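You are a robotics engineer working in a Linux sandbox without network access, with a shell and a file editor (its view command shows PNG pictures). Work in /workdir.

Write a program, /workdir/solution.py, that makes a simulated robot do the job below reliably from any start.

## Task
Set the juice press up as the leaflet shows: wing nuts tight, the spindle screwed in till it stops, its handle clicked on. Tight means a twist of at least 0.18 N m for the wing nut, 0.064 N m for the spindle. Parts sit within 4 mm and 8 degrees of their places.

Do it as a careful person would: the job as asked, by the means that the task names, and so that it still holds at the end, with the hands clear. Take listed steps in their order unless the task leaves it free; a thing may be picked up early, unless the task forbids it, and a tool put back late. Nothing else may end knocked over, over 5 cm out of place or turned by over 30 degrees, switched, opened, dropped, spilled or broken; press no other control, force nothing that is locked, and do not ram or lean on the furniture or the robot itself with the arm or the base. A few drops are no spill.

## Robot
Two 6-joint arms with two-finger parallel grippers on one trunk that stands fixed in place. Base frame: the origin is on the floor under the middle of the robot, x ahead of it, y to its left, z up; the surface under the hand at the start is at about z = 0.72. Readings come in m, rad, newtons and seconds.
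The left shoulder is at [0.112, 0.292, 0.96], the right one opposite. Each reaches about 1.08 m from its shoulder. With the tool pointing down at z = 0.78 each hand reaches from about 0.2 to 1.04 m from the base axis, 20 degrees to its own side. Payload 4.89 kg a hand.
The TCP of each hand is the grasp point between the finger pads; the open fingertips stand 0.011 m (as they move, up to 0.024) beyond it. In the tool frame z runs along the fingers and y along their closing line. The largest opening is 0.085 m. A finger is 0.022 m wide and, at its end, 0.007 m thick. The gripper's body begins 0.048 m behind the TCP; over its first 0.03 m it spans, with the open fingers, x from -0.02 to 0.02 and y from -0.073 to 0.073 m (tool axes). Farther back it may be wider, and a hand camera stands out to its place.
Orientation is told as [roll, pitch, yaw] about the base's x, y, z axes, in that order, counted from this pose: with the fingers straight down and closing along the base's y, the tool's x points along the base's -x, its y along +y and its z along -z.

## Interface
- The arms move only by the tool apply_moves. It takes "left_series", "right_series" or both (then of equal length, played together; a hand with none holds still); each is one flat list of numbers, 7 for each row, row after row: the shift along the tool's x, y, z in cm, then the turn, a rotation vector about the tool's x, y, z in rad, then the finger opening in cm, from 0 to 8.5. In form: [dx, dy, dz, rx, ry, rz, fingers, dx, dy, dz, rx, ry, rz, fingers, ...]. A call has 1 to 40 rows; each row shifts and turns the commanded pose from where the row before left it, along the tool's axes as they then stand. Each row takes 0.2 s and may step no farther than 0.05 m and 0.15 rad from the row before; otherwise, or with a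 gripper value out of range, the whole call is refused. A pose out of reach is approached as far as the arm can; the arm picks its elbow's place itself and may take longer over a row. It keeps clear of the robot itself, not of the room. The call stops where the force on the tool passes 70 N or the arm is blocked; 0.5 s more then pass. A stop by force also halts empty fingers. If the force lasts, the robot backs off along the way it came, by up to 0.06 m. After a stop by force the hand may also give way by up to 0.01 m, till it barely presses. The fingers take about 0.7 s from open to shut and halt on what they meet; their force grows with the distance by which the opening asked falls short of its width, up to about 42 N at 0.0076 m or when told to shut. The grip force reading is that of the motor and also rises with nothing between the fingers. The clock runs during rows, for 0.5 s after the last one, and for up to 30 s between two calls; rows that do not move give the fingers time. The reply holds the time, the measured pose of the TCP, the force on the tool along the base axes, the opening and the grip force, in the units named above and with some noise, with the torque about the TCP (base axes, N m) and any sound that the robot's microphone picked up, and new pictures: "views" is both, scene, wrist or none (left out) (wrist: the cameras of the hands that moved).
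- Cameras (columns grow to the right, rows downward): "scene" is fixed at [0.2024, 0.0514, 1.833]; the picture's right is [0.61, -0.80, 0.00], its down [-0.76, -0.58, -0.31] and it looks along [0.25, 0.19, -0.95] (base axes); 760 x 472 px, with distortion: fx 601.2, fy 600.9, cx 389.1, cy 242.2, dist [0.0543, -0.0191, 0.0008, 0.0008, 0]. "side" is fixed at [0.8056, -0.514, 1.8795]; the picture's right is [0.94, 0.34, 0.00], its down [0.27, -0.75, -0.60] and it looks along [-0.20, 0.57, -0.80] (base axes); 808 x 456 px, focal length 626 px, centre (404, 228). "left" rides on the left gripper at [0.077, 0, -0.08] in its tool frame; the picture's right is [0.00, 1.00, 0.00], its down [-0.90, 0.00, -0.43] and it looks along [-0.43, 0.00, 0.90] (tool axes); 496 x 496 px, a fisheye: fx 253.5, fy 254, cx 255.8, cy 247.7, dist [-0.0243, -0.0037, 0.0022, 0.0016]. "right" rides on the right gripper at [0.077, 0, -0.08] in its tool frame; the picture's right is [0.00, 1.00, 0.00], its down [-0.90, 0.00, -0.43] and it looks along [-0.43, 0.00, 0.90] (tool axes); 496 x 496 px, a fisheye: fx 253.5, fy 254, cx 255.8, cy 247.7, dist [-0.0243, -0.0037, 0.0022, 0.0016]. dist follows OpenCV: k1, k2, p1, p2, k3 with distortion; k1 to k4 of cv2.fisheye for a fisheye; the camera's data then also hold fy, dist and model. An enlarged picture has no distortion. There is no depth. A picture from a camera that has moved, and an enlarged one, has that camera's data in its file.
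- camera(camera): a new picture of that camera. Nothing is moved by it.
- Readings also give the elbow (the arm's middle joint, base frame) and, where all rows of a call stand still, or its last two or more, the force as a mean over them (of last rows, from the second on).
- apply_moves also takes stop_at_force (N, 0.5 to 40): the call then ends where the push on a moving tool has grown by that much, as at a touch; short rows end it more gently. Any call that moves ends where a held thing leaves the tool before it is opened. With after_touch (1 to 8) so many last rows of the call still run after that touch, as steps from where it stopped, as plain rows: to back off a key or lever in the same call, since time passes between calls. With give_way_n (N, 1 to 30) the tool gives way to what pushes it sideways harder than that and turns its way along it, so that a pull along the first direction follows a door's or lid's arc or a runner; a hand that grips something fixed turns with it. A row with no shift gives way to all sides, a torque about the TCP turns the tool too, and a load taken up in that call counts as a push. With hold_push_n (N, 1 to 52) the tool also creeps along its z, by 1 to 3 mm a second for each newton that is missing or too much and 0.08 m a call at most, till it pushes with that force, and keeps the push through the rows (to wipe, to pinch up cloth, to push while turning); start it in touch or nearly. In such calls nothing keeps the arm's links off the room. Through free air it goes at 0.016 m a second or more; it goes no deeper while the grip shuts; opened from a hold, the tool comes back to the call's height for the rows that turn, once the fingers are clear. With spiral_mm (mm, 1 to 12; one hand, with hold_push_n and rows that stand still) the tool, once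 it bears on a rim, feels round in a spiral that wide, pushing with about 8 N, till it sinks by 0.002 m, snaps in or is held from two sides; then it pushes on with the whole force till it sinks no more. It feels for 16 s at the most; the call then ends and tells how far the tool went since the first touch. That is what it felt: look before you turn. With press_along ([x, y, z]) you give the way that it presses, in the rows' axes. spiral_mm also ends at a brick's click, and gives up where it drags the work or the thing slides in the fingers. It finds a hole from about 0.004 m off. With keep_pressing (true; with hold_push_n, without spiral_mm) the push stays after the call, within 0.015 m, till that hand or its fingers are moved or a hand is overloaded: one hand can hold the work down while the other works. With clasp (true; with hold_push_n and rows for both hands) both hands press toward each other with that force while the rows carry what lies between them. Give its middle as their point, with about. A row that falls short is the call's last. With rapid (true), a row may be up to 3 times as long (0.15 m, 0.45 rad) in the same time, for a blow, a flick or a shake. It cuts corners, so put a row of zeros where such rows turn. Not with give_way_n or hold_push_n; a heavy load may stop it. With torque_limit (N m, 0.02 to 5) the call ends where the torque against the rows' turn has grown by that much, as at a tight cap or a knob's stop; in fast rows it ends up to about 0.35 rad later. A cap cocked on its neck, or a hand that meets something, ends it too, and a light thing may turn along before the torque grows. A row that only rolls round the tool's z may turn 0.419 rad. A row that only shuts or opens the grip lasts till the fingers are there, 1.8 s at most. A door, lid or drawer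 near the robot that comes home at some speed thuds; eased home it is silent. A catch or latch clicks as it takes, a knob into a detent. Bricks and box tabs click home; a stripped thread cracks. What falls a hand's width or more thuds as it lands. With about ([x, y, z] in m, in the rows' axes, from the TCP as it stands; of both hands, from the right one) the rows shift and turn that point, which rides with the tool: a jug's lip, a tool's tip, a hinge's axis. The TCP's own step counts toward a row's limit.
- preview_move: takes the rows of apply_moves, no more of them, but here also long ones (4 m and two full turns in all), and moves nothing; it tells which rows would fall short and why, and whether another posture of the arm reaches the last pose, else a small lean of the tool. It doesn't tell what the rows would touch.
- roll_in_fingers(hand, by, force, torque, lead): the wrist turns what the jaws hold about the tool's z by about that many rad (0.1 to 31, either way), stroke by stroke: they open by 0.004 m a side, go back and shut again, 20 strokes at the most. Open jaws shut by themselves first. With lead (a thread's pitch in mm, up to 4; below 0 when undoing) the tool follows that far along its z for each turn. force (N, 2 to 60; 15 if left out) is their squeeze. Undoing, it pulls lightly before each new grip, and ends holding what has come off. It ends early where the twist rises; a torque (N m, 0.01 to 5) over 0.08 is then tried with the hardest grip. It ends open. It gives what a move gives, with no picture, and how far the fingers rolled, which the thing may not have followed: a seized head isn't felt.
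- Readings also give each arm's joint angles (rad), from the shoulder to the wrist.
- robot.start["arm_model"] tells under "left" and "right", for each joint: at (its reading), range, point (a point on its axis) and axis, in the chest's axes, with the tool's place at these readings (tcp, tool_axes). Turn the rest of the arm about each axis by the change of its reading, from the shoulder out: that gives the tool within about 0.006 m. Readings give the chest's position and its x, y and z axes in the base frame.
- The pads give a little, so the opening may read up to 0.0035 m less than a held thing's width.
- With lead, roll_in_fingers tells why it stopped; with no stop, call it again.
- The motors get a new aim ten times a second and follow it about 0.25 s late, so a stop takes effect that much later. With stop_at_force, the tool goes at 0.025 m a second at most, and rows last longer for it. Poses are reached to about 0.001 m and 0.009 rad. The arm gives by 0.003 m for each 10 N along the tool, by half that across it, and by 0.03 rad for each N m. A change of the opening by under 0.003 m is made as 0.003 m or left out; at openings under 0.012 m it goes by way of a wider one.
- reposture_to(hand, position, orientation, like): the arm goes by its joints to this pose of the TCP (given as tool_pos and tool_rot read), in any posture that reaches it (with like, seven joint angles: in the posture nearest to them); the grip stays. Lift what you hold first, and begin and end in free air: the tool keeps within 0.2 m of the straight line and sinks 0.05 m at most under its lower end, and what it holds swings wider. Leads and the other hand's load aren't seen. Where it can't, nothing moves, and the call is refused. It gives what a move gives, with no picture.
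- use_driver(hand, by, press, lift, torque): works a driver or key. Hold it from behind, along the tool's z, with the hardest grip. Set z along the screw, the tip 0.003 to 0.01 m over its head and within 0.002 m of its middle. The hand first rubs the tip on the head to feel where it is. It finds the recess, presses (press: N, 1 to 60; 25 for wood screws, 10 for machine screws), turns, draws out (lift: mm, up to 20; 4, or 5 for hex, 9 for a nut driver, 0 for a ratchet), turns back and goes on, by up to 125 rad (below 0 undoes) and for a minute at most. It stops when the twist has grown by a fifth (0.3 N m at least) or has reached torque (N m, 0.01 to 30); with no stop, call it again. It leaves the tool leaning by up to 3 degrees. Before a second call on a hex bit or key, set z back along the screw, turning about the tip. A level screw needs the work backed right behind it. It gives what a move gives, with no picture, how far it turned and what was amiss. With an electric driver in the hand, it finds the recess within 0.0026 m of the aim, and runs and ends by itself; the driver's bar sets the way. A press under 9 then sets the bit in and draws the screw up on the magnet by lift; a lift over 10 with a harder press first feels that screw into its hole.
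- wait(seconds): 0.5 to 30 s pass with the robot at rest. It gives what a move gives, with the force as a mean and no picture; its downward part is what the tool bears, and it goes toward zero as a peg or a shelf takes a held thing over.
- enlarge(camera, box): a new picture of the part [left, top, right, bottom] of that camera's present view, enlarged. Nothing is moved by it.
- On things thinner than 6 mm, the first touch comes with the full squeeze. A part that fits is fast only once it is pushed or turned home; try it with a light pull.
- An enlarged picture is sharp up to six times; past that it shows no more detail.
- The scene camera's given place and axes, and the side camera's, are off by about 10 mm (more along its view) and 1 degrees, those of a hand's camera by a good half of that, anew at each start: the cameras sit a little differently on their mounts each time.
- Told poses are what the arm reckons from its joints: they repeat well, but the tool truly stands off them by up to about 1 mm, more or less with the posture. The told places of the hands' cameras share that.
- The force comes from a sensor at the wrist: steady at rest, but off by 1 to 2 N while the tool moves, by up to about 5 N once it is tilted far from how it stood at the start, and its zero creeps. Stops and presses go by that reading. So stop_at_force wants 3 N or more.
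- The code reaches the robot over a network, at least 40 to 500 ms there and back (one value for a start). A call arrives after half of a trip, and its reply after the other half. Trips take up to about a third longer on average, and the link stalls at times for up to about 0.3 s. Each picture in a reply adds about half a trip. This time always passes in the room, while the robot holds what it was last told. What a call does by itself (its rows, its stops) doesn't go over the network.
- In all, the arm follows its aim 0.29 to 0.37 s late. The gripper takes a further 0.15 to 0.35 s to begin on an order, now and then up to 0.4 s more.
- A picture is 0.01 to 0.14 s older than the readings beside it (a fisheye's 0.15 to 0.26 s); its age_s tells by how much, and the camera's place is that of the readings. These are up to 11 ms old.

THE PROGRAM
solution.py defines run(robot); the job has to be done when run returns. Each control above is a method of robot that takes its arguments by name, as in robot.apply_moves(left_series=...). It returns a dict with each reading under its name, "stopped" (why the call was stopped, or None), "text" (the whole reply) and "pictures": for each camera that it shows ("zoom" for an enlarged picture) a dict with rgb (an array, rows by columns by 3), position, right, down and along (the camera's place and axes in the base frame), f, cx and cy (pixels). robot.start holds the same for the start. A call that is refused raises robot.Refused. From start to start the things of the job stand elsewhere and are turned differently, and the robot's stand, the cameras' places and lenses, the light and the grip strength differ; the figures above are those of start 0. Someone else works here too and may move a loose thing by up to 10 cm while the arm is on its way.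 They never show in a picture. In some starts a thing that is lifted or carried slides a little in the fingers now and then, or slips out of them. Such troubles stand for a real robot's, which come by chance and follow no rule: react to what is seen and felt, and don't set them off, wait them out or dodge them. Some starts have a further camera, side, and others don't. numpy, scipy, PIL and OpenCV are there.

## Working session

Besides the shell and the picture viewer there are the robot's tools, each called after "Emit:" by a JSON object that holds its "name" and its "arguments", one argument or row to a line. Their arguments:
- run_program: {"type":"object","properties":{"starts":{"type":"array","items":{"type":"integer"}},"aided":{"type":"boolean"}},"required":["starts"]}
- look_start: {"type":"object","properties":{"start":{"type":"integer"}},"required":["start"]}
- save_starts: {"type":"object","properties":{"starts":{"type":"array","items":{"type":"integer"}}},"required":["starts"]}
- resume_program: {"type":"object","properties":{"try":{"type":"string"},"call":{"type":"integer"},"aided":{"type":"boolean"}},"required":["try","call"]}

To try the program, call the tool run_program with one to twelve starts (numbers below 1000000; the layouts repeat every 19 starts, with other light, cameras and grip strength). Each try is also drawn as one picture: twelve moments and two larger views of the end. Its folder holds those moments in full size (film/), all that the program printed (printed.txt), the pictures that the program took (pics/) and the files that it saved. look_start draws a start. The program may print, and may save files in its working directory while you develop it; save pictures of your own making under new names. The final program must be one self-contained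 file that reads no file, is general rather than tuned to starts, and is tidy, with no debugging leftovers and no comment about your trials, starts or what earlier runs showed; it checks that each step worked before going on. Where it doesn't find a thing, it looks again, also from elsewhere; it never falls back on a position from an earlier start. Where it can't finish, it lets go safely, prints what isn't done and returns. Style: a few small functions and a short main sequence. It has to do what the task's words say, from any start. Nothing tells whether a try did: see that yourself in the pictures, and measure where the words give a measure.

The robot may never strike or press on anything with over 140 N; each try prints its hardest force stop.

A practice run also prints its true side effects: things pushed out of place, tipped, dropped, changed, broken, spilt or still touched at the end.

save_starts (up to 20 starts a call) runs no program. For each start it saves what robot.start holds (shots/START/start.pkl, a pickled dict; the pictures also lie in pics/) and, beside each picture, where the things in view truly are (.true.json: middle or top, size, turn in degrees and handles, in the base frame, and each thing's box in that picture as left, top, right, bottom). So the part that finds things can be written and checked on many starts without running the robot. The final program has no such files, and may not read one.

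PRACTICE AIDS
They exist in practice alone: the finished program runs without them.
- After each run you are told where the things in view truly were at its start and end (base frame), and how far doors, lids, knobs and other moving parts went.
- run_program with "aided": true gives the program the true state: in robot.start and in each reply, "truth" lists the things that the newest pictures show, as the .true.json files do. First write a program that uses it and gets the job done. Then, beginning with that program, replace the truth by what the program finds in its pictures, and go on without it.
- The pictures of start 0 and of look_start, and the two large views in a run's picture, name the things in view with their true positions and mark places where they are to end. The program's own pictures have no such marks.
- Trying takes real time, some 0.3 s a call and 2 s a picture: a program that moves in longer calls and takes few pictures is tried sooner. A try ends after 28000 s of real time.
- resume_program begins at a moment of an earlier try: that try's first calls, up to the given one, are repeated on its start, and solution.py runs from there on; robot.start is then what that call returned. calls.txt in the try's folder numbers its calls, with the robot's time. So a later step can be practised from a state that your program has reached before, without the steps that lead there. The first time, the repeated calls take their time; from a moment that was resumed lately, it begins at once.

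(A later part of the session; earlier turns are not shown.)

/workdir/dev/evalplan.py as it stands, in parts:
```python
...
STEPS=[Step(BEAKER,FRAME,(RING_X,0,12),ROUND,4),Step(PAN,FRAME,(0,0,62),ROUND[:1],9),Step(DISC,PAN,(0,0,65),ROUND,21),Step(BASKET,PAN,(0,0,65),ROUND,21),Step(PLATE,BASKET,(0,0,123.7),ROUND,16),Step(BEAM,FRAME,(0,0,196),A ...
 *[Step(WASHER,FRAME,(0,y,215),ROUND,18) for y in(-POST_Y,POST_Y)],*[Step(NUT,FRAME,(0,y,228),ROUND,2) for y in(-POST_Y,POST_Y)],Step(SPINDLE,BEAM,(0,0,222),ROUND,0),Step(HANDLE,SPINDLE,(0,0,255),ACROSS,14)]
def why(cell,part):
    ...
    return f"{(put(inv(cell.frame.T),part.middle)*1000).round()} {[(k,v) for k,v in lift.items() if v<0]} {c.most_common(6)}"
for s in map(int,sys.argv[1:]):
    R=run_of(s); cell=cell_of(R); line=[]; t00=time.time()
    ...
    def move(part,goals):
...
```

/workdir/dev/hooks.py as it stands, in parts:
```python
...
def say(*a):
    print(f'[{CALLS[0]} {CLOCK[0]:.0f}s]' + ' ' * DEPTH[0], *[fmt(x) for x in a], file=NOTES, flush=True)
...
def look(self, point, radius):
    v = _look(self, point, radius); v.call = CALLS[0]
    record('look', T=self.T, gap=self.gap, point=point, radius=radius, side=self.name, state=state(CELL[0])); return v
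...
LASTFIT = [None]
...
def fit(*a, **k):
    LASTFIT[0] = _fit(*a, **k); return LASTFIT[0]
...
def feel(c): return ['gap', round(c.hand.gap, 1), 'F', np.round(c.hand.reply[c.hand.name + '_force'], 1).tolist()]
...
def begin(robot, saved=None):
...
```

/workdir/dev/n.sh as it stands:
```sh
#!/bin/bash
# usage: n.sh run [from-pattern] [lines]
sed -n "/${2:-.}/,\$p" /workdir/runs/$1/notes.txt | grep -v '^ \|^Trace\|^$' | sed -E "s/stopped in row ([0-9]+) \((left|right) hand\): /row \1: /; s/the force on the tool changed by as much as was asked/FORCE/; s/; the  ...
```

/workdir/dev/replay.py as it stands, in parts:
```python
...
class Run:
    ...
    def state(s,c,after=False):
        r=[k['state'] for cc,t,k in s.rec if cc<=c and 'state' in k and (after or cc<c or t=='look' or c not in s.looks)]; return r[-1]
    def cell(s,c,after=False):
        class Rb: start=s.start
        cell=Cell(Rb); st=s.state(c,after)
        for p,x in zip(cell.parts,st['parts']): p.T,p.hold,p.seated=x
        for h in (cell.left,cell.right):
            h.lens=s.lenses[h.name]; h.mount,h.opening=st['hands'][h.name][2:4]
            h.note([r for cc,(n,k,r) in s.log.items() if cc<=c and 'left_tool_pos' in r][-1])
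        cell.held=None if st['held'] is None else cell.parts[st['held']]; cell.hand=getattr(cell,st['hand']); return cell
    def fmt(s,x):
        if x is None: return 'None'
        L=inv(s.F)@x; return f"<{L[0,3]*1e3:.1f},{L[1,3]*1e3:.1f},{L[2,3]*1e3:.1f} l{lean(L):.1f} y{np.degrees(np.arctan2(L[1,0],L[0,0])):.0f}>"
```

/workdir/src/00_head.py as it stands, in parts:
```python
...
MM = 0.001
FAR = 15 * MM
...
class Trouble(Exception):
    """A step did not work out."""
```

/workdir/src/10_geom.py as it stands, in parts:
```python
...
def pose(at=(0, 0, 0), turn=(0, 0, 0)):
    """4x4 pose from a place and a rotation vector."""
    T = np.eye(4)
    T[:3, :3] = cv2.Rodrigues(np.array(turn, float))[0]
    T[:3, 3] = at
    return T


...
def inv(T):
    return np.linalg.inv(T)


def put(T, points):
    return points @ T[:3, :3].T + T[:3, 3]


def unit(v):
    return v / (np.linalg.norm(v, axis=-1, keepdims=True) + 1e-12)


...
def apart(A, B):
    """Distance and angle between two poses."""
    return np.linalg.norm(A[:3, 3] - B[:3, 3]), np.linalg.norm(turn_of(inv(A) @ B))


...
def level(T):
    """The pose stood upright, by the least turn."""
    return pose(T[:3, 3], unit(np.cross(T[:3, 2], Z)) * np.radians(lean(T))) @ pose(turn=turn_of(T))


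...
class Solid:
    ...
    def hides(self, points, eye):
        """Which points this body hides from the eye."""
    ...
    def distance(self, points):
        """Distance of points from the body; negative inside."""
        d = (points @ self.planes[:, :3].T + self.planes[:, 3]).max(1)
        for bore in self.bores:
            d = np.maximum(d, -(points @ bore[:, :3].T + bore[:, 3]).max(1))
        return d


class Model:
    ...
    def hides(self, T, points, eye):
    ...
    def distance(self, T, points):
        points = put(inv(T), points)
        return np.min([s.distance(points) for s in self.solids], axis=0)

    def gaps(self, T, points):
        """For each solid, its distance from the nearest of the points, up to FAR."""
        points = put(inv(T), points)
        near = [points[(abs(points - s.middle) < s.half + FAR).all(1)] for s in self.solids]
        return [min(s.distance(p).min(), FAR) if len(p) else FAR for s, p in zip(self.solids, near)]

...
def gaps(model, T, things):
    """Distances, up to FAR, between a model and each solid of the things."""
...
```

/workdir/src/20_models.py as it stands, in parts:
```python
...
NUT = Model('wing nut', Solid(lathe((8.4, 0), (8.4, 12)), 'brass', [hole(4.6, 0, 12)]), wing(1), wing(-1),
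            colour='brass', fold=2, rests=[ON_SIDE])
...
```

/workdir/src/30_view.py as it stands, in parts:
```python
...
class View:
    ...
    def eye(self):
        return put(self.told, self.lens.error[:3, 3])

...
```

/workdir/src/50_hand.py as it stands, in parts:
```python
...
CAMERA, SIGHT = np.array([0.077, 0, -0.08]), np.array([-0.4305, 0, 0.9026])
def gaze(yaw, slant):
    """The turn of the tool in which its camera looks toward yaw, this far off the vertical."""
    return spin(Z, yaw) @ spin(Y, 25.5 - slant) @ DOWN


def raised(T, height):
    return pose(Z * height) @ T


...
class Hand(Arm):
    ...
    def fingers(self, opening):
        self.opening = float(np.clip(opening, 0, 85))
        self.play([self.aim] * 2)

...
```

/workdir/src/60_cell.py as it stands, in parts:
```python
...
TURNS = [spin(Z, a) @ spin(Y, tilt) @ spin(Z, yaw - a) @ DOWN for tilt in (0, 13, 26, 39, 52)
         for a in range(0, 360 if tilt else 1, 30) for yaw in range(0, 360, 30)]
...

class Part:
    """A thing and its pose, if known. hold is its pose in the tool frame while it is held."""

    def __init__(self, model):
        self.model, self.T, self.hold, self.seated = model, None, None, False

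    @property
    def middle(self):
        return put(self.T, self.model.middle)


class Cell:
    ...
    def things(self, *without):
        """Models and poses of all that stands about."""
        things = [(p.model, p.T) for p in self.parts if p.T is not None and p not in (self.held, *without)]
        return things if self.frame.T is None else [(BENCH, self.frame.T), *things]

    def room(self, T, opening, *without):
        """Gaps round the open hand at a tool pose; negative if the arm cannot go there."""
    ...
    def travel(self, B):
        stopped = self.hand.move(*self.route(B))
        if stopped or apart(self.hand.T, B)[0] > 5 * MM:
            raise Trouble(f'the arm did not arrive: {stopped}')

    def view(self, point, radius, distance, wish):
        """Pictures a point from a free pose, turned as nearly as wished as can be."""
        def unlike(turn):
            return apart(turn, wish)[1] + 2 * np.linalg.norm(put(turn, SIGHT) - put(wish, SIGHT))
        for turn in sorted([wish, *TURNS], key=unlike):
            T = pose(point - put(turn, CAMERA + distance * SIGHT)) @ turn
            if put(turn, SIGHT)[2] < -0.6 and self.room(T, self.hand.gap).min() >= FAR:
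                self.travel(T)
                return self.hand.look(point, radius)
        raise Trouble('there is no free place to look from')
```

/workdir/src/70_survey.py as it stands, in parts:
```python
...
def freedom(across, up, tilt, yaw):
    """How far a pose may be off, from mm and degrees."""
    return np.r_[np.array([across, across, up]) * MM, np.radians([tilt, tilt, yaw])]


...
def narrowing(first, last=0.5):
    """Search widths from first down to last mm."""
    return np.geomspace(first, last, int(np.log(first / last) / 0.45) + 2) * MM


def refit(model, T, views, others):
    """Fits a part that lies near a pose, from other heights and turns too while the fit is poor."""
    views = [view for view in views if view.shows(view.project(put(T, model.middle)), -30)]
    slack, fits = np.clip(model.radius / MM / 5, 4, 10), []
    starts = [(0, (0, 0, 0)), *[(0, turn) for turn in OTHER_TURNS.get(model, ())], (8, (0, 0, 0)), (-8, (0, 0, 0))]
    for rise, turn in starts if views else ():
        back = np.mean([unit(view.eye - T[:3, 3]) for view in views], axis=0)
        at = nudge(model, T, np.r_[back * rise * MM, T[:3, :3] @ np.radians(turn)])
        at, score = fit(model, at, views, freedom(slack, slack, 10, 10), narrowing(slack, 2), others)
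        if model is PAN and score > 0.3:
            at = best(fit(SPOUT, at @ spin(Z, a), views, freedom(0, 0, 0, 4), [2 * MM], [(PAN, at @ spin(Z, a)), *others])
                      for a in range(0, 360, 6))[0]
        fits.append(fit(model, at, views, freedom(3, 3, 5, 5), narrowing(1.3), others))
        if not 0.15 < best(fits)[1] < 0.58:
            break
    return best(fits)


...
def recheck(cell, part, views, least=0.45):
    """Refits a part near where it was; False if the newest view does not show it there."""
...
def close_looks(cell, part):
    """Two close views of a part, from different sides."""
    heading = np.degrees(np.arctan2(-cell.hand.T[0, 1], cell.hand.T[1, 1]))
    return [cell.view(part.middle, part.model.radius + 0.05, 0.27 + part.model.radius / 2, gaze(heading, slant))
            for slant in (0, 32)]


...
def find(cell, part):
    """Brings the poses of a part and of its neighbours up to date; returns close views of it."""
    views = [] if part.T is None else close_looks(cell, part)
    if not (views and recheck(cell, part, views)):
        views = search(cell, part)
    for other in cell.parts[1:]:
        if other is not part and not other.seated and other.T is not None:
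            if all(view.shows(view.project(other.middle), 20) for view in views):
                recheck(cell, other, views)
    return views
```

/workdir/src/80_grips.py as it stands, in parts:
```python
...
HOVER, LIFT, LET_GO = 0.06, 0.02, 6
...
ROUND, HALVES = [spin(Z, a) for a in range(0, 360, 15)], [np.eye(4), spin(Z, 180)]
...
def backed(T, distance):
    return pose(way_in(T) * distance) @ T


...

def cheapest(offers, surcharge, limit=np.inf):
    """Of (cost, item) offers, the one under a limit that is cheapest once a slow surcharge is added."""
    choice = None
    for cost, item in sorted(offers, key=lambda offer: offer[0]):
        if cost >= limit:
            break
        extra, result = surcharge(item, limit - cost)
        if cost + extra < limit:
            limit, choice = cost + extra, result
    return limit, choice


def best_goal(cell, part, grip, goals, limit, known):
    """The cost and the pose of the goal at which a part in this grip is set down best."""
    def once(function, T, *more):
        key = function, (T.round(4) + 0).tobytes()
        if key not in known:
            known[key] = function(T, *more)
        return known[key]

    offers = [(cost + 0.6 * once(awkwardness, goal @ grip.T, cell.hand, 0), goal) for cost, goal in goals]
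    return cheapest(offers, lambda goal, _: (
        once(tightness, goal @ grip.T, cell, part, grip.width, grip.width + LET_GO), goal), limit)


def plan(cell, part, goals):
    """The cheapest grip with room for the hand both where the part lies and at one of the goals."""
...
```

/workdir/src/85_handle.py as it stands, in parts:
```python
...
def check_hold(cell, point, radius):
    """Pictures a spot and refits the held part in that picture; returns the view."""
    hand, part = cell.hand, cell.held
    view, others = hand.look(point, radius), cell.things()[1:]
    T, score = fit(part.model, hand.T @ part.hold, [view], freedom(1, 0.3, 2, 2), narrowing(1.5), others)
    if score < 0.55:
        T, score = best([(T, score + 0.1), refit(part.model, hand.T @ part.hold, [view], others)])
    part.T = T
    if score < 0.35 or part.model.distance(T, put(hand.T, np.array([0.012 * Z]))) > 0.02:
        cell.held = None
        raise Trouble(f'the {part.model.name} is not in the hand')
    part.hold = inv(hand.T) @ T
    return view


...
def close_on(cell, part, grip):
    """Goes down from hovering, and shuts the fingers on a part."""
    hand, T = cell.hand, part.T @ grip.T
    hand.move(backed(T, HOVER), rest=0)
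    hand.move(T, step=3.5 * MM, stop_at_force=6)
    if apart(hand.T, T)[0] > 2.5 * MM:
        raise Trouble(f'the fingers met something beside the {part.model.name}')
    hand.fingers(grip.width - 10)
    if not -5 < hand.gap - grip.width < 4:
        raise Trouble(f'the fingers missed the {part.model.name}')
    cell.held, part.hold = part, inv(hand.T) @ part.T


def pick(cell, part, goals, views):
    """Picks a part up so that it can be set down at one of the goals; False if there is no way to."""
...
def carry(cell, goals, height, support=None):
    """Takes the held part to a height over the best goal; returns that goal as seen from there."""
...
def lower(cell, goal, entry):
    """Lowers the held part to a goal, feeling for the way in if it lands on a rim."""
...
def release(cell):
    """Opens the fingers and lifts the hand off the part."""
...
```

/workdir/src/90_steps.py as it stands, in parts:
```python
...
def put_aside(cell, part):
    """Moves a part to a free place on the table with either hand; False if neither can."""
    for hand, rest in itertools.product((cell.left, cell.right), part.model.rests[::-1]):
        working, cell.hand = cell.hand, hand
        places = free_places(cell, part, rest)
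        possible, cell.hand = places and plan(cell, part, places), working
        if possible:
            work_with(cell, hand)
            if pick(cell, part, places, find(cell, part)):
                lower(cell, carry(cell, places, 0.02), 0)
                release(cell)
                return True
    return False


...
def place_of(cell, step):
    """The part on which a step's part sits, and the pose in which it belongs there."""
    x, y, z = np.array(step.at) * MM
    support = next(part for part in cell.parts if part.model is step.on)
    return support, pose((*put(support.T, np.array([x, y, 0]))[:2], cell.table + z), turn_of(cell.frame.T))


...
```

Emit:
{"name": "run_program", "arguments": {
  "starts": [0,4,9],
  "aided": true
}}

```text
start 0: the program ran to its end; ended at 531 s after 217 calls; force stops 0; side effects: none; picture: runs/009_start0/film.png
truly, at the start (base frame, m): juice beaker middle [0.422, 0.456, 0.741], turned -54.0 degrees; juice pan middle [0.624, 0.44, 0.732], turned 19.0 degrees; drain disc middle [0.379, 0.183, 0.725], turned -52.0 degrees; press basket middle [0.324, 0.316, 0.757], turned 106.0 degrees; pressing plate middle [0.552, 0.585, 0.736], turned -8.0 degrees; cross beam middle [0.69, 0.022, 0.751], turned -90.0 degrees; washer middle [0.445, 0.082, 0.738], turned -90.0 degrees; washer middle [0.445, 0.017, 0.738], turned -90.0 degrees; wing nut middle [0.68, 0.162, 0.728], turned 125.0 degrees; wing nut middle [0.563, -0.079, 0.736], turned 1.0 degrees; spindle middle [0.535, -0.043, 0.784], turned -90.0 degrees; press handle middle [0.678, 0.264, 0.729], turned 69.0 degrees; mill seal middle [0.61, -0.14, 0.76], turned -13.0 degrees; cone sieve middle [0.52, -0.164, 0.76], turned 89.0 degrees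; parts board middle [0.568, 0.022, 0.74], turned -90.0 degrees; brass collar middle [0.595, -0.195, 0.76], turned -124.0 degrees
truly, at the end (base frame, m): juice beaker middle [0.483, 0.262, 0.753], turned -129.0 degrees; juice pan middle [0.562, 0.262, 0.794], turned -89.0 degrees; drain disc middle [0.576, 0.263, 0.791], turned 84.0 degrees; press basket middle [0.575, 0.262, 0.828], turned 92.0 degrees; pressing plate middle [0.574, 0.263, 0.865], turned -67.0 degrees; cross beam middle [0.576, 0.262, 0.928], turned 90.0 degrees; washer middle [0.574, 0.184, 0.932], turned -180.0 degrees; washer middle [0.574, 0.341, 0.932], turned 14.0 degrees; wing nut middle [0.68, 0.162, 0.728], turned 125.0 degrees; wing nut middle [0.563, -0.079, 0.736], turned 1.0 degrees; spindle middle [0.535, -0.043, 0.784], turned -90.0 degrees; press handle middle [0.584, 0.483, 0.729], turned 0.0 degrees; leaflet middle [0.834, 0.252, 0.853], turned -90.0 degrees; parts board middle [0.568, 0.022, 0.74], turned -90.0 degrees; mill seal middle [0.61, -0.14, 0.76], turned -13.0 degrees; cone sieve middle [0.52, -0.164, 0.76], turned 89.0 degrees
failed

start 4: the program ran to its end; ended at 120 s after 49 calls; force stops 0; side effects: none; picture: runs/009_start4/film.png
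truly, at the start (base frame, m): juice beaker middle [0.809, 0.399, 0.741], turned -1.0 degrees; juice pan middle [0.789, 0.528, 0.732], turned -47.0 degrees; drain disc middle [0.513, 0.125, 0.725], turned 12.0 degrees; press basket middle [0.636, 0.421, 0.757], turned -89.0 degrees; pressing plate middle [0.499, 0.414, 0.736], turned 92.0 degrees; cross beam middle [0.572, 0.059, 0.746], turned 89.0 degrees; washer middle [0.592, 0.082, 0.739], turned -91.0 degrees; washer middle [0.593, 0.017, 0.74], turned -90.0 degrees; wing nut middle [0.418, 0.07, 0.728], turned 166.0 degrees; wing nut middle [0.649, 0.023, 0.736], turned 125.0 degrees; spindle middle [0.685, -0.043, 0.784], turned -90.0 degrees; press handle middle [0.807, 0.198, 0.734], turned 165.0 degrees; cone sieve middle [0.67, -0.164, 0.76], turned 89.0 degrees; parts board middle [0.717, 0.022, 0.74], turned -90.0 degrees; auger middle [0.59, -0.214, 0.76], turned -96.0 degrees; mill seal middle [0.76, -0.14, 0.76], turned -13.0 degrees
truly, at the end (base frame, m): juice beaker middle [0.633, 0.262, 0.753], turned -66.0 degrees; juice pan middle [0.781, 0.439, 0.732], turned -47.0 degrees; drain disc middle [0.513, 0.125, 0.725], turned 12.0 degrees; press basket middle [0.636, 0.421, 0.757], turned -89.0 degrees; pressing plate middle [0.499, 0.414, 0.736], turned 92.0 degrees; cross beam middle [0.572, 0.059, 0.746], turned 89.0 degrees; washer middle [0.592, 0.082, 0.739], turned -91.0 degrees; washer middle [0.593, 0.017, 0.74], turned -90.0 degrees; wing nut middle [0.418, 0.07, 0.728], turned 166.0 degrees; wing nut middle [0.649, 0.023, 0.736], turned 125.0 degrees; spindle middle [0.685, -0.043, 0.784], turned -90.0 degrees; press handle middle [0.807, 0.198, 0.734], turned 165.0 degrees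; leaflet middle [0.984, 0.252, 0.853], turned -90.0 degrees
failed

start 9: the program ran to its end; ended at 386 s after 168 calls; force stops 0; side effects: none; picture: runs/009_start9/film.png
truly, at the start (base frame, m): juice beaker middle [0.358, 0.287, 0.741], turned 56.0 degrees; juice pan middle [0.666, 0.5, 0.732], turned 55.0 degrees; drain disc middle [0.556, 0.076, 0.733], turned -172.0 degrees; press basket middle [0.474, 0.44, 0.757], turned -55.0 degrees; pressing plate middle [0.486, 0.561, 0.736], turned 91.0 degrees; cross beam middle [0.645, 0.117, 0.748], turned -35.0 degrees; washer middle [0.495, 0.082, 0.738], turned -90.0 degrees; washer middle [0.495, 0.017, 0.738], turned -90.0 degrees; wing nut middle [0.642, -0.004, 0.736], turned 109.0 degrees; wing nut middle [0.452, 0.249, 0.728], turned -52.0 degrees; spindle middle [0.585, -0.043, 0.784], turned -90.0 degrees; press handle middle [0.368, 0.061, 0.729], turned 130.0 degrees; cone sieve middle [0.57, -0.164, 0.76], turned 89.0 degrees; parts board middle [0.618, 0.022, 0.74], turned -90.0 degrees; auger middle [0.49, -0.214, 0.76], turned -96.0 degrees; mill seal middle [0.66, -0.14, 0.76], turned -13.0 degrees
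truly, at the end (base frame, m): juice beaker middle [0.534, 0.263, 0.753], turned -38.0 degrees; juice pan middle [0.611, 0.263, 0.794], turned -89.0 degrees; drain disc middle [0.626, 0.263, 0.791], turned -142.0 degrees; press basket middle [0.626, 0.263, 0.828], turned -54.0 degrees; pressing plate middle [0.625, 0.263, 0.865], turned 147.0 degrees; cross beam middle [0.624, 0.262, 0.928], turned -90.0 degrees; washer middle [0.624, 0.184, 0.932], turned 179.0 degrees; washer middle [0.624, 0.34, 0.932], turned 14.0 degrees; wing nut middle [0.642, -0.004, 0.736], turned 109.0 degrees; wing nut middle [0.452, 0.249, 0.728], turned -52.0 degrees; spindle middle [0.585, -0.043, 0.784], turned -90.0 degrees; press handle middle [0.368, 0.061, 0.729], turned 130.0 degrees; parts board middle [0.617, 0.022, 0.74], turned -90.0 degrees; mill seal middle [0.66, -0.14, 0.76], turned -13.0 degrees; cone sieve middle [0.57, -0.164, 0.76], turned 89.0 degrees; brass collar middle [0.645, -0.195, 0.76], turned -124.0 degrees
failed
```

```bash
cd /workdir && dev/n.sh 009_start0 'STEP cross' | grep -v 'release\|close_on' ; echo; dev/n.sh 009_start4 'STEP pan'; echo; dev/n.sh 009_start9 'STEP wing'
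```

```text
[110 273s] === STEP cross beam
[114 281s] find cross beam <115.2,-240.4,17.9 l0.5 y90> 0.637
[116 287s] approach Grip(w28 c0.0 tilt0) <115.1,-240.3,18.2 l0.2 y90> 0.787 lean 1
[121 298s] hold <115.5,-240.1,38.5 l0.2 y90> moved [-0.0,-0.8,-0.5] [-0.1,-0.0,0.0] 0.729 gap 28.0 F [0.1,0.2,-2.4]
[123 308s]  hold <0.5,0.3,244.6 l0.5 y-90> moved [0.8,-0.3,-0.0] [0.4,-0.1,0.1] 0.578 gap 28.0 F [0.2,0.1,-1.5]
[123 308s] carry <0.2,0.2,196.0 l0.0 y-90> 0.495 lean 0
[125 315s] lower <0.2,0.4,195.5 l0.2 y-90> gap 28.0 F [0.3,0.1,0.6]
[128 321s] after True <0.6,0.0,195.5 l0.4 y-90> 0.595
[128 321s] === STEP washer
[132 330s] find washer <-130.1,-245.3,16.7 l0.6 y0> 0.827
[134 333s] approach Grip(w24 c0.0 tilt0) <-130.2,-245.3,17.0 l0.7 y1> 0.88 lean 1
[139 345s] hold <-130.7,-245.6,37.0 l0.9 y1> moved [-0.6,-0.3,0.0] [0.5,-0.3,0.0] 0.792 gap 24.0 F [-0.4,-0.1,0.0]
[141 351s]  hold <-0.3,77.6,244.3 l0.4 y105> moved [0.3,0.4,0.1] [0.0,0.1,0.1] 0.834 gap 24.0 F [0.2,0.0,0.4]
[141 351s] carry <-0.3,77.6,214.0 l0.0 y105> 0.606 lean 1
[143 357s] lower <-0.4,78.2,213.1 l0.3 y105> gap 24.0 F [0.6,0.0,0.2]
[146 363s] after True <-0.8,78.3,211.7 l0.1 y105> 0.849
[146 363s] === STEP washer
[150 371s] find washer <-130.1,-180.1,17.9 l1.7 y-0> 0.785
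[152 376s] approach Grip(w24 c0.0 tilt0) <-130.1,-180.2,17.6 l0.2 y0> 0.837 lean 2
[157 388s] hold <-130.4,-179.5,36.7 l0.4 y0> moved [-0.5,0.5,-0.0] [-0.2,-0.1,0.0] 0.687 gap 24.0 F [0.3,0.1,-1.1]
[159 395s]  hold <-0.4,-78.5,244.9 l0.5 y-90> moved [0.5,-0.1,0.1] [-0.2,0.2,0.1] 0.754 gap 24.0 F [0.3,-0.2,0.5]
[159 395s] carry <-0.2,-78.1,214.0 l0.0 y-90> 0.546 lean 0
[161 401s] lower <-0.6,-77.6,214.0 l0.2 y-90> gap 24.0 F [2.6,-0.3,0.8]
[164 407s] after True <-1.0,-77.9,211.7 l0.4 y-90> 0.878
[164 407s] === STEP wing nut
[168 413s] find wing nut <96.7,-105.9,8.8 l90.1 y125> 0.7
[168 413s] approach None <96.7,-105.9,8.8 l90.1 y125> 0.7 lean 0
[168 413s] put_aside False wing nut <96.7,-105.9,8.8 l90.1 y125>
[168 413s] put_aside False wing nut <96.8,-106.0,8.9 l90.2 y125>
[200 488s]   search handle <103.7,2.1,-0.3 l0.0 y69>
[200 488s]  find handle <103.7,2.1,-0.3 l0.0 y69> 0.693
[202 492s]  approach Grip(w26 c3.0 tilt24) <103.7,2.1,-0.2 l0.0 y69> 0.748 lean 24
[207 504s]  hold <103.2,2.3,19.2 l0.1 y69> moved [0.1,0.4,-0.4] [0.1,0.0,0.0] 0.76 gap 25.9 F [0.6,-0.1,-1.5]
[209 512s]   hold <9.4,220.2,21.7 l0.3 y0> moved [-0.0,-0.1,-0.1] [0.3,-0.2,0.1] 0.78 gap 25.9 F [-0.2,-1.6,-0.7]
[209 512s]  carry <10.0,220.0,1.0 l0.0 y-0> 0.78 lean 24
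[211 516s]  lower <10.2,219.8,0.4 l0.2 y0> gap 25.9 F [0.8,-0.7,0.2]
[213 523s] put_aside True handle <10.2,219.8,0.4 l0.2 y0>
[217 531s] find wing nut <96.8,-106.3,8.5 l90.1 y125> 0.662
[217 531s] approach None <96.8,-106.3,8.5 l90.1 y125> 0.662 lean 0
[217 531s] put_aside False wing nut <96.8,-106.3,8.5 l90.1 y125>
[217 531s] put_aside False wing nut <96.8,-106.3,8.5 l90.3 y125>
[217 531s] Traceback (most recent call last):
<run_path>.Trouble: the wing nut cannot be reached

[38 95s] === STEP pan
[42 103s] find pan <74.6,275.2,-0.1 l0.0 y43> 0.643
[44 108s] approach Grip(w4 c0.5 tilt12) <74.8,275.2,-0.1 l0.0 y42> 0.643 lean 12
[47 117s] close_on gap 0.0 F [-0.9,0.0,0.8] off [-0.4,-0.3,-0.8]
[49 120s] Traceback (most recent call last):
<run_path>.Trouble: the pan is not in the hand

[164 380s] === STEP wing nut
[168 386s] find wing nut <6.9,-269.8,15.8 l90.3 y109> 0.825
[168 386s] approach None <6.9,-269.8,15.8 l90.3 y109> 0.825 lean 7
[168 386s] put_aside False wing nut <6.9,-269.8,15.8 l90.3 y109> cpu 13s
[168 386s] put_aside False wing nut <6.9,-269.8,15.8 l90.2 y109> cpu 12s
[168 386s] Traceback (most recent call last):
<run_path>.Trouble: the wing nut cannot be reached
```

```bash
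cd /workdir && python - <<'E'
s=open('dev/evalplan.py').read()
a=s.index('def why'); b=s.index('for s in map')
open('dev/why.py','w').write(s[a:b])
E
cat > /tmp/t.py <<'E'
exec(open('/workdir/dev/replay.py').read()); exec(open('/workdir/dev/why.py').read())
R=Run('009_start9'); cell=R.cell(168,True); part=cell.parts[10]; print(R.fmt(part.T),[R.fmt(p.T) for p in cell.parts[10:]])
print(why(cell,part))
sup,place=place_of(cell,STEPS[8]); goals=[(0,place@t) for t in ROUND]
print(plan(cell,part,goals))
print(min(gaps(part.model, raised(part.T, h * MM), cell.things(part)).min() for h in (7, 14, 20)))
E
OMP_NUM_THREADS=1 python /tmp/t.py
```

```text
<6.9,-269.8,15.8 l90.3 y109> ['<6.9,-269.8,15.8 l90.3 y109>', '<6.9,-269.8,15.8 l90.2 y109>', '<0.3,77.7,210.5 l5.7 y104>', '<-0.7,-78.3,211.5 l0.2 y-90>']
[  17. -266.   16.] [('wing nut', np.float64(-1.8))] [('board+nut+spindle', 196), ('board+nut', 120), ('nut+spindle', 105), ('arm-frame+nut', 99), ('nut', 91), ('arm-beam+arm-frame+arm-washer+board+nut', 70)]
None
-0.0016516531097593365
```

```bash
cd /workdir && python - <<'E'
s=open('src/70_survey.py').read()
s=s.replace("""        fits.append(fit(model, at, views, freedom(3, 3, 5, 5), narrowing(1.3), others))
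""","""        at, score = fit(model, at, views, freedom(3, 3, 5, 5), narrowing(1.3), others)
        taken = any(other is model and np.linalg.norm(put(at, model.middle) - put(there, model.middle)) < model.radius / 2
                    for other, there in others)
        fits.append((at, 0 if taken else score))
""")
s=s.replace('''    return [cell.view(part.middle, part.model.radius + 0.05, 0.27 + part.model.radius / 2, gaze(heading, slant))
            for slant in (0, 32)]
''','''    views = []
    for slant in (0, 32):
        views.append(cell.view(part.middle, part.model.radius + 0.05, 0.27 + part.model.radius / 2,
                               gaze(heading, slant), part, views))
    return views
''')
open('src/70_survey.py','w').write(s)
s=open('src/60_cell.py').read()
a=s.index("    def view(self")
s=s[:a]+'''    def hidden(self, part, eye):
        """The share of a part that other things hide from an eye."""
        points = put(part.T, part.model.skin[part.model.skin @ part.T[2, :3] > part.model.middle @ part.T[2, :3] - 2 * MM])
        return np.mean(np.any([model.hides(T, points, eye) for model, T in self.things(part)], axis=0))

    def view(self, point, radius, distance, wish, part=None, earlier=()):
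        """Pictures a point from a free pose, turned about as wished, with a new and open view of a part."""
        def surcharge(turn, limit):
            sight = put(turn, SIGHT)
            T = pose(point - put(turn, CAMERA + distance * SIGHT)) @ turn
            cost = sum(20 * max(0.45 - np.linalg.norm(sight - unit(point - view.eye)), 0) for view in earlier)
            if part and cost < limit:
                cost += 8 * self.hidden(part, point - distance * sight)
            return cost if cost < limit and self.room(T, self.hand.gap).min() >= FAR else np.inf, T

        T = cheapest([(apart(turn, wish)[1] + 2 * np.linalg.norm(put(turn, SIGHT) - put(wish, SIGHT)), turn)
                      for turn in (wish, *TURNS) if put(turn, SIGHT)[2] < -0.6], surcharge)[1]
        if T is None:
            raise Trouble('there is no free place to look from')
        self.travel(T)
        return self.hand.look(point, radius)


'''
t=open('src/80_grips.py').read()
a=t.index("def cheapest"); b=t.index("def best_goal")
s=s.replace("class Part:",t[a:b]+"class Part:")
open('src/80_grips.py','w').write(t[:a]+t[b:])
open('src/60_cell.py','w').write(s)

s=open('src/85_handle.py').read()
s=s.replace("""    part.T = T
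    if score < 0.35 or part.model.distance(T, put(hand.T, np.array([0.012 * Z]))) > 0.02:
        cell.held = None
        raise Trouble(f'the {part.model.name} is not in the hand')
    part.hold = inv(hand.T) @ T
""","""    if score < 0.35 or hand.gap < 1.5 or part.model.distance(T, put(hand.T, np.array([0.012 * Z]))) > 0.02:
        cell.held, part.T = None, raised(hand.T @ part.hold, cell.table - (hand.T @ part.hold)[2, 3])
        raise Trouble(f'the {part.model.name} is not in the hand')
    part.T, part.hold = T, inv(hand.T) @ T
""")
s=s.replace("""    hand.fingers(grip.width - 10)
    if not -5 < hand.gap - grip.width < 4:
""","""    view = hand.look(part.middle, part.model.radius + 0.012)
    if fit(part.model, part.T, [view], freedom(0.7, 0.5, 1, 2), narrowing(1.2, 0.7), cell.things(part)[1:])[1] < 0.35:
        raise Trouble(f'the {part.model.name} is no longer there')
    hand.fingers(grip.width - 10)
    if not max(grip.width - 5, 1.5) < hand.gap < grip.width + 4:
""")
s=s.rstrip('\n')+'''


def put_down(cell, places):
    lower(cell, carry(cell, places, 0.02), 0)
    release(cell)


def back_off(cell):
    """Lifts the hand after a mishap; it keeps what it still holds."""
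    hand, part = cell.hand, cell.held
    if not part:
        hand.fingers(max(hand.opening, hand.gap + LET_GO))
    hand.move(backed(hand.aim, 0.04), step=5 * MM, stop_at_force=15)
    if part:
        check_hold(cell, put(hand.T @ part.hold, part.model.middle), part.model.radius + 0.02)


'''
open('src/85_handle.py','w').write(s)
s=open('src/90_steps.py').read()
s=s.replace("""                lower(cell, carry(cell, places, 0.02), 0)
                release(cell)
""","""                put_down(cell, places)
""")
open('src/90_steps.py','w').write(s)
E
cat > dev/resume.py <<'E'
# usage: resume.py exp.py RUN:CALL [RUN:CALL ...] ; embeds the states
import sys,subprocess
args=sys.argv[1:]
exec(open('/workdir/dev/replay.py').read())
out={}
for a in args[1:]:
    r,c=a.split(':'); R=Run(r); c=int(c); st=R.state(c,True); t=R.log[c][2]
    assert 'time_s' in t, 'pick a move call'
    out[tuple(t['left_tool_pos'])]=pickle.dumps(st,protocol=4).hex()
open('/tmp/saved.py','w').write(f"SAVED={out!r}\ndef resumed(robot):\n    p=np.array(robot.start['left_tool_pos']); k=min(SAVED,key=lambda k:np.linalg.norm(p-k)); print('resume off', np.linalg.norm(p-k).round(4)); return begin(robot,SAVED[k])\n")
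subprocess.run(['python','dev/build.py','dev/hooks.py','/tmp/saved.py',args[0]],cwd='/workdir')
E
cat > dev/exp5.py <<'E'
def snap(cell, tag, point, r):
    v = cell.hand.look(point, r); cv2.imwrite(f'{tag}.png', v.rgb[..., ::-1]); return v
def run(robot):
    cell = resumed(robot)
    try:
        hand = cell.hand
        for p in cell.parts[12:]:
            p.seated = True; p.T = level(p.T); p.T[2, 3] = cell.table + 0.2118
        cell.parts[11].T = None
        part, step = cell.parts[10], STEPS[8]
        support, place = place_of(cell, step)
        goals = [(0, place @ turn) for turn in step.turns]
        assert pick(cell, part, goals, find(cell, part))
        goal = carry(cell, goals, 0.015, support)
        hand.move(raised(goal, 0.006) @ inv(part.hold))
        for i in range(14):
            hand.move(raised(hand.aim, -0.001))
            say('down', hand.T @ part.hold, *feel(cell), hand.reply['left_ft_torque'])
            if i == 0: f0 = hand.reply['left_force'][2]
            if hand.reply['left_force'][2] > f0 + 5: break
        check_hold(cell, put(goal, NUT.middle), 0.03)
        release(cell)
        ok = recheck(cell, part, [snap(cell, 'after', part.middle, 0.03)], 0.3)
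        say('after', ok, part.T, float(LASTFIT[0][1]))
    except Exception:
        say(traceback.format_exc()); print('failed')
E
sed -n 160,168p runs/009_start0/calls.txt | cut -c1-120; python dev/resume.py dev/exp5.py 009_start0:163 009_start9:163
```

```text
160 397.4 s apply_moves
161 401.0 s apply_moves
162 402.8 s apply_moves
163 406.7 s apply_moves
164 407.0 s enlarge
165 410.0 s apply_moves
166 410.3 s enlarge
167 412.9 s apply_moves
168 413.2 s enlarge
1408 lines
```

```bash
cd /workdir && ls && wc -l src/* && cat dev/exp5.py
```

```text
all_truth.txt
dev
pics
runs
shots
solution.py
src
start0
   24 src/00_head.py
  171 src/10_geom.py
  111 src/20_models.py
  158 src/30_view.py
   90 src/40_find.py
  131 src/50_hand.py
  122 src/60_cell.py
  185 src/70_survey.py
  119 src/80_grips.py
  123 src/85_handle.py
   57 src/90_steps.py
 1291 total
def snap(cell, tag, point, r):
    v = cell.hand.look(point, r); cv2.imwrite(f'{tag}.png', v.rgb[..., ::-1]); return v
def run(robot):
    cell = resumed(robot)
    try:
        hand = cell.hand
        for p in cell.parts[12:]:
            p.seated = True; p.T = level(p.T); p.T[2, 3] = cell.table + 0.2118
        cell.parts[11].T = None
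        part, step = cell.parts[10], STEPS[8]
        support, place = place_of(cell, step)
        goals = [(0, place @ turn) for turn in step.turns]
        assert pick(cell, part, goals, find(cell, part))
        goal = carry(cell, goals, 0.015, support)
        hand.move(raised(goal, 0.006) @ inv(part.hold))
        for i in range(14):
            hand.move(raised(hand.aim, -0.001))
            say('down', hand.T @ part.hold, *feel(cell), hand.reply['left_ft_torque'])
            if i == 0: f0 = hand.reply['left_force'][2]
            if hand.reply['left_force'][2] > f0 + 5: break
        check_hold(cell, put(goal, NUT.middle), 0.03)
        release(cell)
        ok = recheck(cell, part, [snap(cell, 'after', part.middle, 0.03)], 0.3)
        say('after', ok, part.T, float(LASTFIT[0][1]))
    except Exception:
        say(traceback.format_exc()); print('failed')
```

Emit:
{"name": "resume_program", "arguments": {
  "try": "009_start0",
  "call": 163
}}

```text
start 0: the program ran to its end; ended at 473 s after 33 calls; force stops 0; side effects: none; picture: runs/010_start0/film.png
truly, at the start (base frame, m): juice beaker middle [0.422, 0.456, 0.741], turned -54.0 degrees; juice pan middle [0.624, 0.44, 0.732], turned 19.0 degrees; drain disc middle [0.379, 0.183, 0.725], turned -52.0 degrees; press basket middle [0.324, 0.316, 0.757], turned 106.0 degrees; pressing plate middle [0.552, 0.585, 0.736], turned -8.0 degrees; cross beam middle [0.69, 0.022, 0.751], turned -90.0 degrees; washer middle [0.445, 0.082, 0.738], turned -90.0 degrees; washer middle [0.445, 0.017, 0.738], turned -90.0 degrees; wing nut middle [0.68, 0.162, 0.728], turned 125.0 degrees; wing nut middle [0.563, -0.079, 0.736], turned 1.0 degrees; spindle middle [0.535, -0.043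, 0.784], turned -90.0 degrees; press handle middle [0.678, 0.264, 0.729], turned 69.0 degrees; mill seal middle [0.61, -0.14, 0.76], turned -13.0 degrees; cone sieve middle [0.52, -0.164, 0.76], turned 89.0 degrees; parts board middle [0.568, 0.022, 0.74], turned -90.0 degrees; brass collar middle [0.595, -0.195, 0.76], turned -124.0 degrees
truly, at the end (base frame, m): juice beaker middle [0.483, 0.262, 0.753], turned -129.0 degrees; juice pan middle [0.562, 0.262, 0.794], turned -89.0 degrees; drain disc middle [0.576, 0.263, 0.791], turned 84.0 degrees; press basket middle [0.575, 0.262, 0.828], turned 92.0 degrees; pressing plate middle [0.574, 0.263, 0.865], turned -67.0 degrees; cross beam middle [0.576, 0.262, 0.928], turned 90.0 degrees; washer middle [0.574, 0.184, 0.932], turned -180.0 degrees; washer middle [0.574, 0.341, 0.932], turned 14.0 degrees; wing nut middle [0.575, 0.34, 0.952], turned 105.0 degrees; wing nut middle [0.563, -0.079, 0.736], turned 1.0 degrees; spindle middle [0.535, -0.043, 0.784], turned -90.0 degrees; press handle middle [0.678, 0.264, 0.729], turned 69.0 degrees; leaflet middle [0.834, 0.252, 0.853], turned -90.0 degrees; parts board middle [0.568, 0.022, 0.74], turned -90.0 degrees
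resume off 0.0002
```

```bash
cd /workdir && ls runs/010_start0 runs/010_start0/pics | head -60; cat runs/010_start0/notes.txt | cut -c1-220 | tail -50
```

```text
runs/010_start0:
after.png
calls.txt
film
film.png
log.pkl
notes.txt
pics
printed.txt
rec.pkl
solution.py

runs/010_start0/pics:
202_zoom.json
202_zoom.png
204_zoom.json
204_zoom.png
207_zoom.json
207_zoom.png
210_zoom.json
210_zoom.png
213_zoom.json
213_zoom.png
215_zoom.json
215_zoom.png
232_zoom.json
232_zoom.png
236_zoom.json
236_zoom.png
[4 412s] find wing nut <96.9,-106.1,8.9 l90.0 y125> 0.69
[6 419s] approach Grip(w37.6 c0.5 tilt63) <97.0,-106.0,8.9 l89.7 y125> 0.776 lean 27
[10 429s] close_on gap 38.1 F [0.9, -1.1, 1.3] off [0.5, 1.1, 0.4]
[12 432s] hold <96.4,-106.2,28.7 l90.6 y125> moved [0.2, 0.4, 0.2] [0.2, 0.9, -0.4] 0.74 gap 38.1 F [0.5, -0.7, -0.8]
[14 439s]  hold <-0.1,78.1,242.8 l0.1 y105> moved [-0.1, 0.4, -0.4] [0.1, -0.1, 0.2] 0.671 gap 38.1 F [1.3, 3.2, -1.0]
[14 439s] carry <0.0,78.4,227.0 l0.0 y105> 0.689 lean 64
[16 443s] down <-0.0,77.9,231.4 l0.1 y105> gap 38.1 F [1.6, 3.7, -1.7] [-0.19, 0.01, -0.35]
[17 444s] down <-0.1,77.7,230.3 l0.1 y105> gap 38.1 F [1.5, 3.5, -1.4] [-0.18, 0.04, -0.34]
[18 446s] down <-0.0,77.8,229.4 l0.1 y105> gap 38.1 F [1.5, 3.5, -1.0] [-0.19, 0.09, -0.32]
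[19 448s] down <-0.0,77.8,228.4 l0.1 y105> gap 38.1 F [1.2, 3.4, -1.1] [-0.18, 0.05, -0.32]
[20 450s] down <-0.2,77.7,227.6 l0.1 y105> gap 38.1 F [0.8, 3.2, -0.7] [-0.16, 0.02, -0.3]
[21 452s] down <-0.2,77.7,226.4 l0.1 y105> gap 38.1 F [0.9, 3.0, -1.7] [-0.16, 0.0, -0.28]
[22 453s] down <-0.1,77.8,225.3 l0.1 y105> gap 38.1 F [1.1, 3.2, -1.4] [-0.17, 0.02, -0.29]
[23 455s] down <-0.3,77.8,224.4 l0.1 y105> gap 38.1 F [0.9, 3.1, -1.2] [-0.16, 0.02, -0.29]
[24 457s] down <-0.5,77.7,223.2 l0.1 y105> gap 38.1 F [0.8, 3.0, -1.6] [-0.16, 0.0, -0.31]
[25 459s] down <-0.5,77.7,223.3 l0.1 y105> gap 38.1 F [0.7, 2.9, -1.6] [-0.15, -0.02, -0.31]
[26 460s] down <-0.7,77.4,221.8 l0.2 y105> gap 38.1 F [0.3, 2.7, -1.5] [-0.16, -0.02, -0.42]
[27 462s] down <-0.7,77.4,221.9 l0.2 y105> gap 38.1 F [-1.2, 1.7, 0.6] [-0.18, -0.01, -0.42]
[28 464s] down <-0.7,77.4,221.8 l0.2 y105> gap 38.1 F [-0.6, 1.9, 3.1] [-0.16, -0.04, -0.42]
[29 466s] down <-0.6,77.4,221.8 l0.4 y105> gap 38.1 F [-0.6, 1.9, 5.7] [-0.15, -0.11, -0.42]
[30 466s] hold <-1.0,77.8,221.7 l0.2 y105> moved [0.1, 0.5, -0.1] [0.1, 0.7, -0.1] 0.721 gap 38.1 F [-0.6, 1.9, 5.7]
[32 473s] release gap 46.4 F [1.4, 3.3, -2.5]
[33 473s] after True <-1.3,77.6,221.3 l3.8 y105> 0.774
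```

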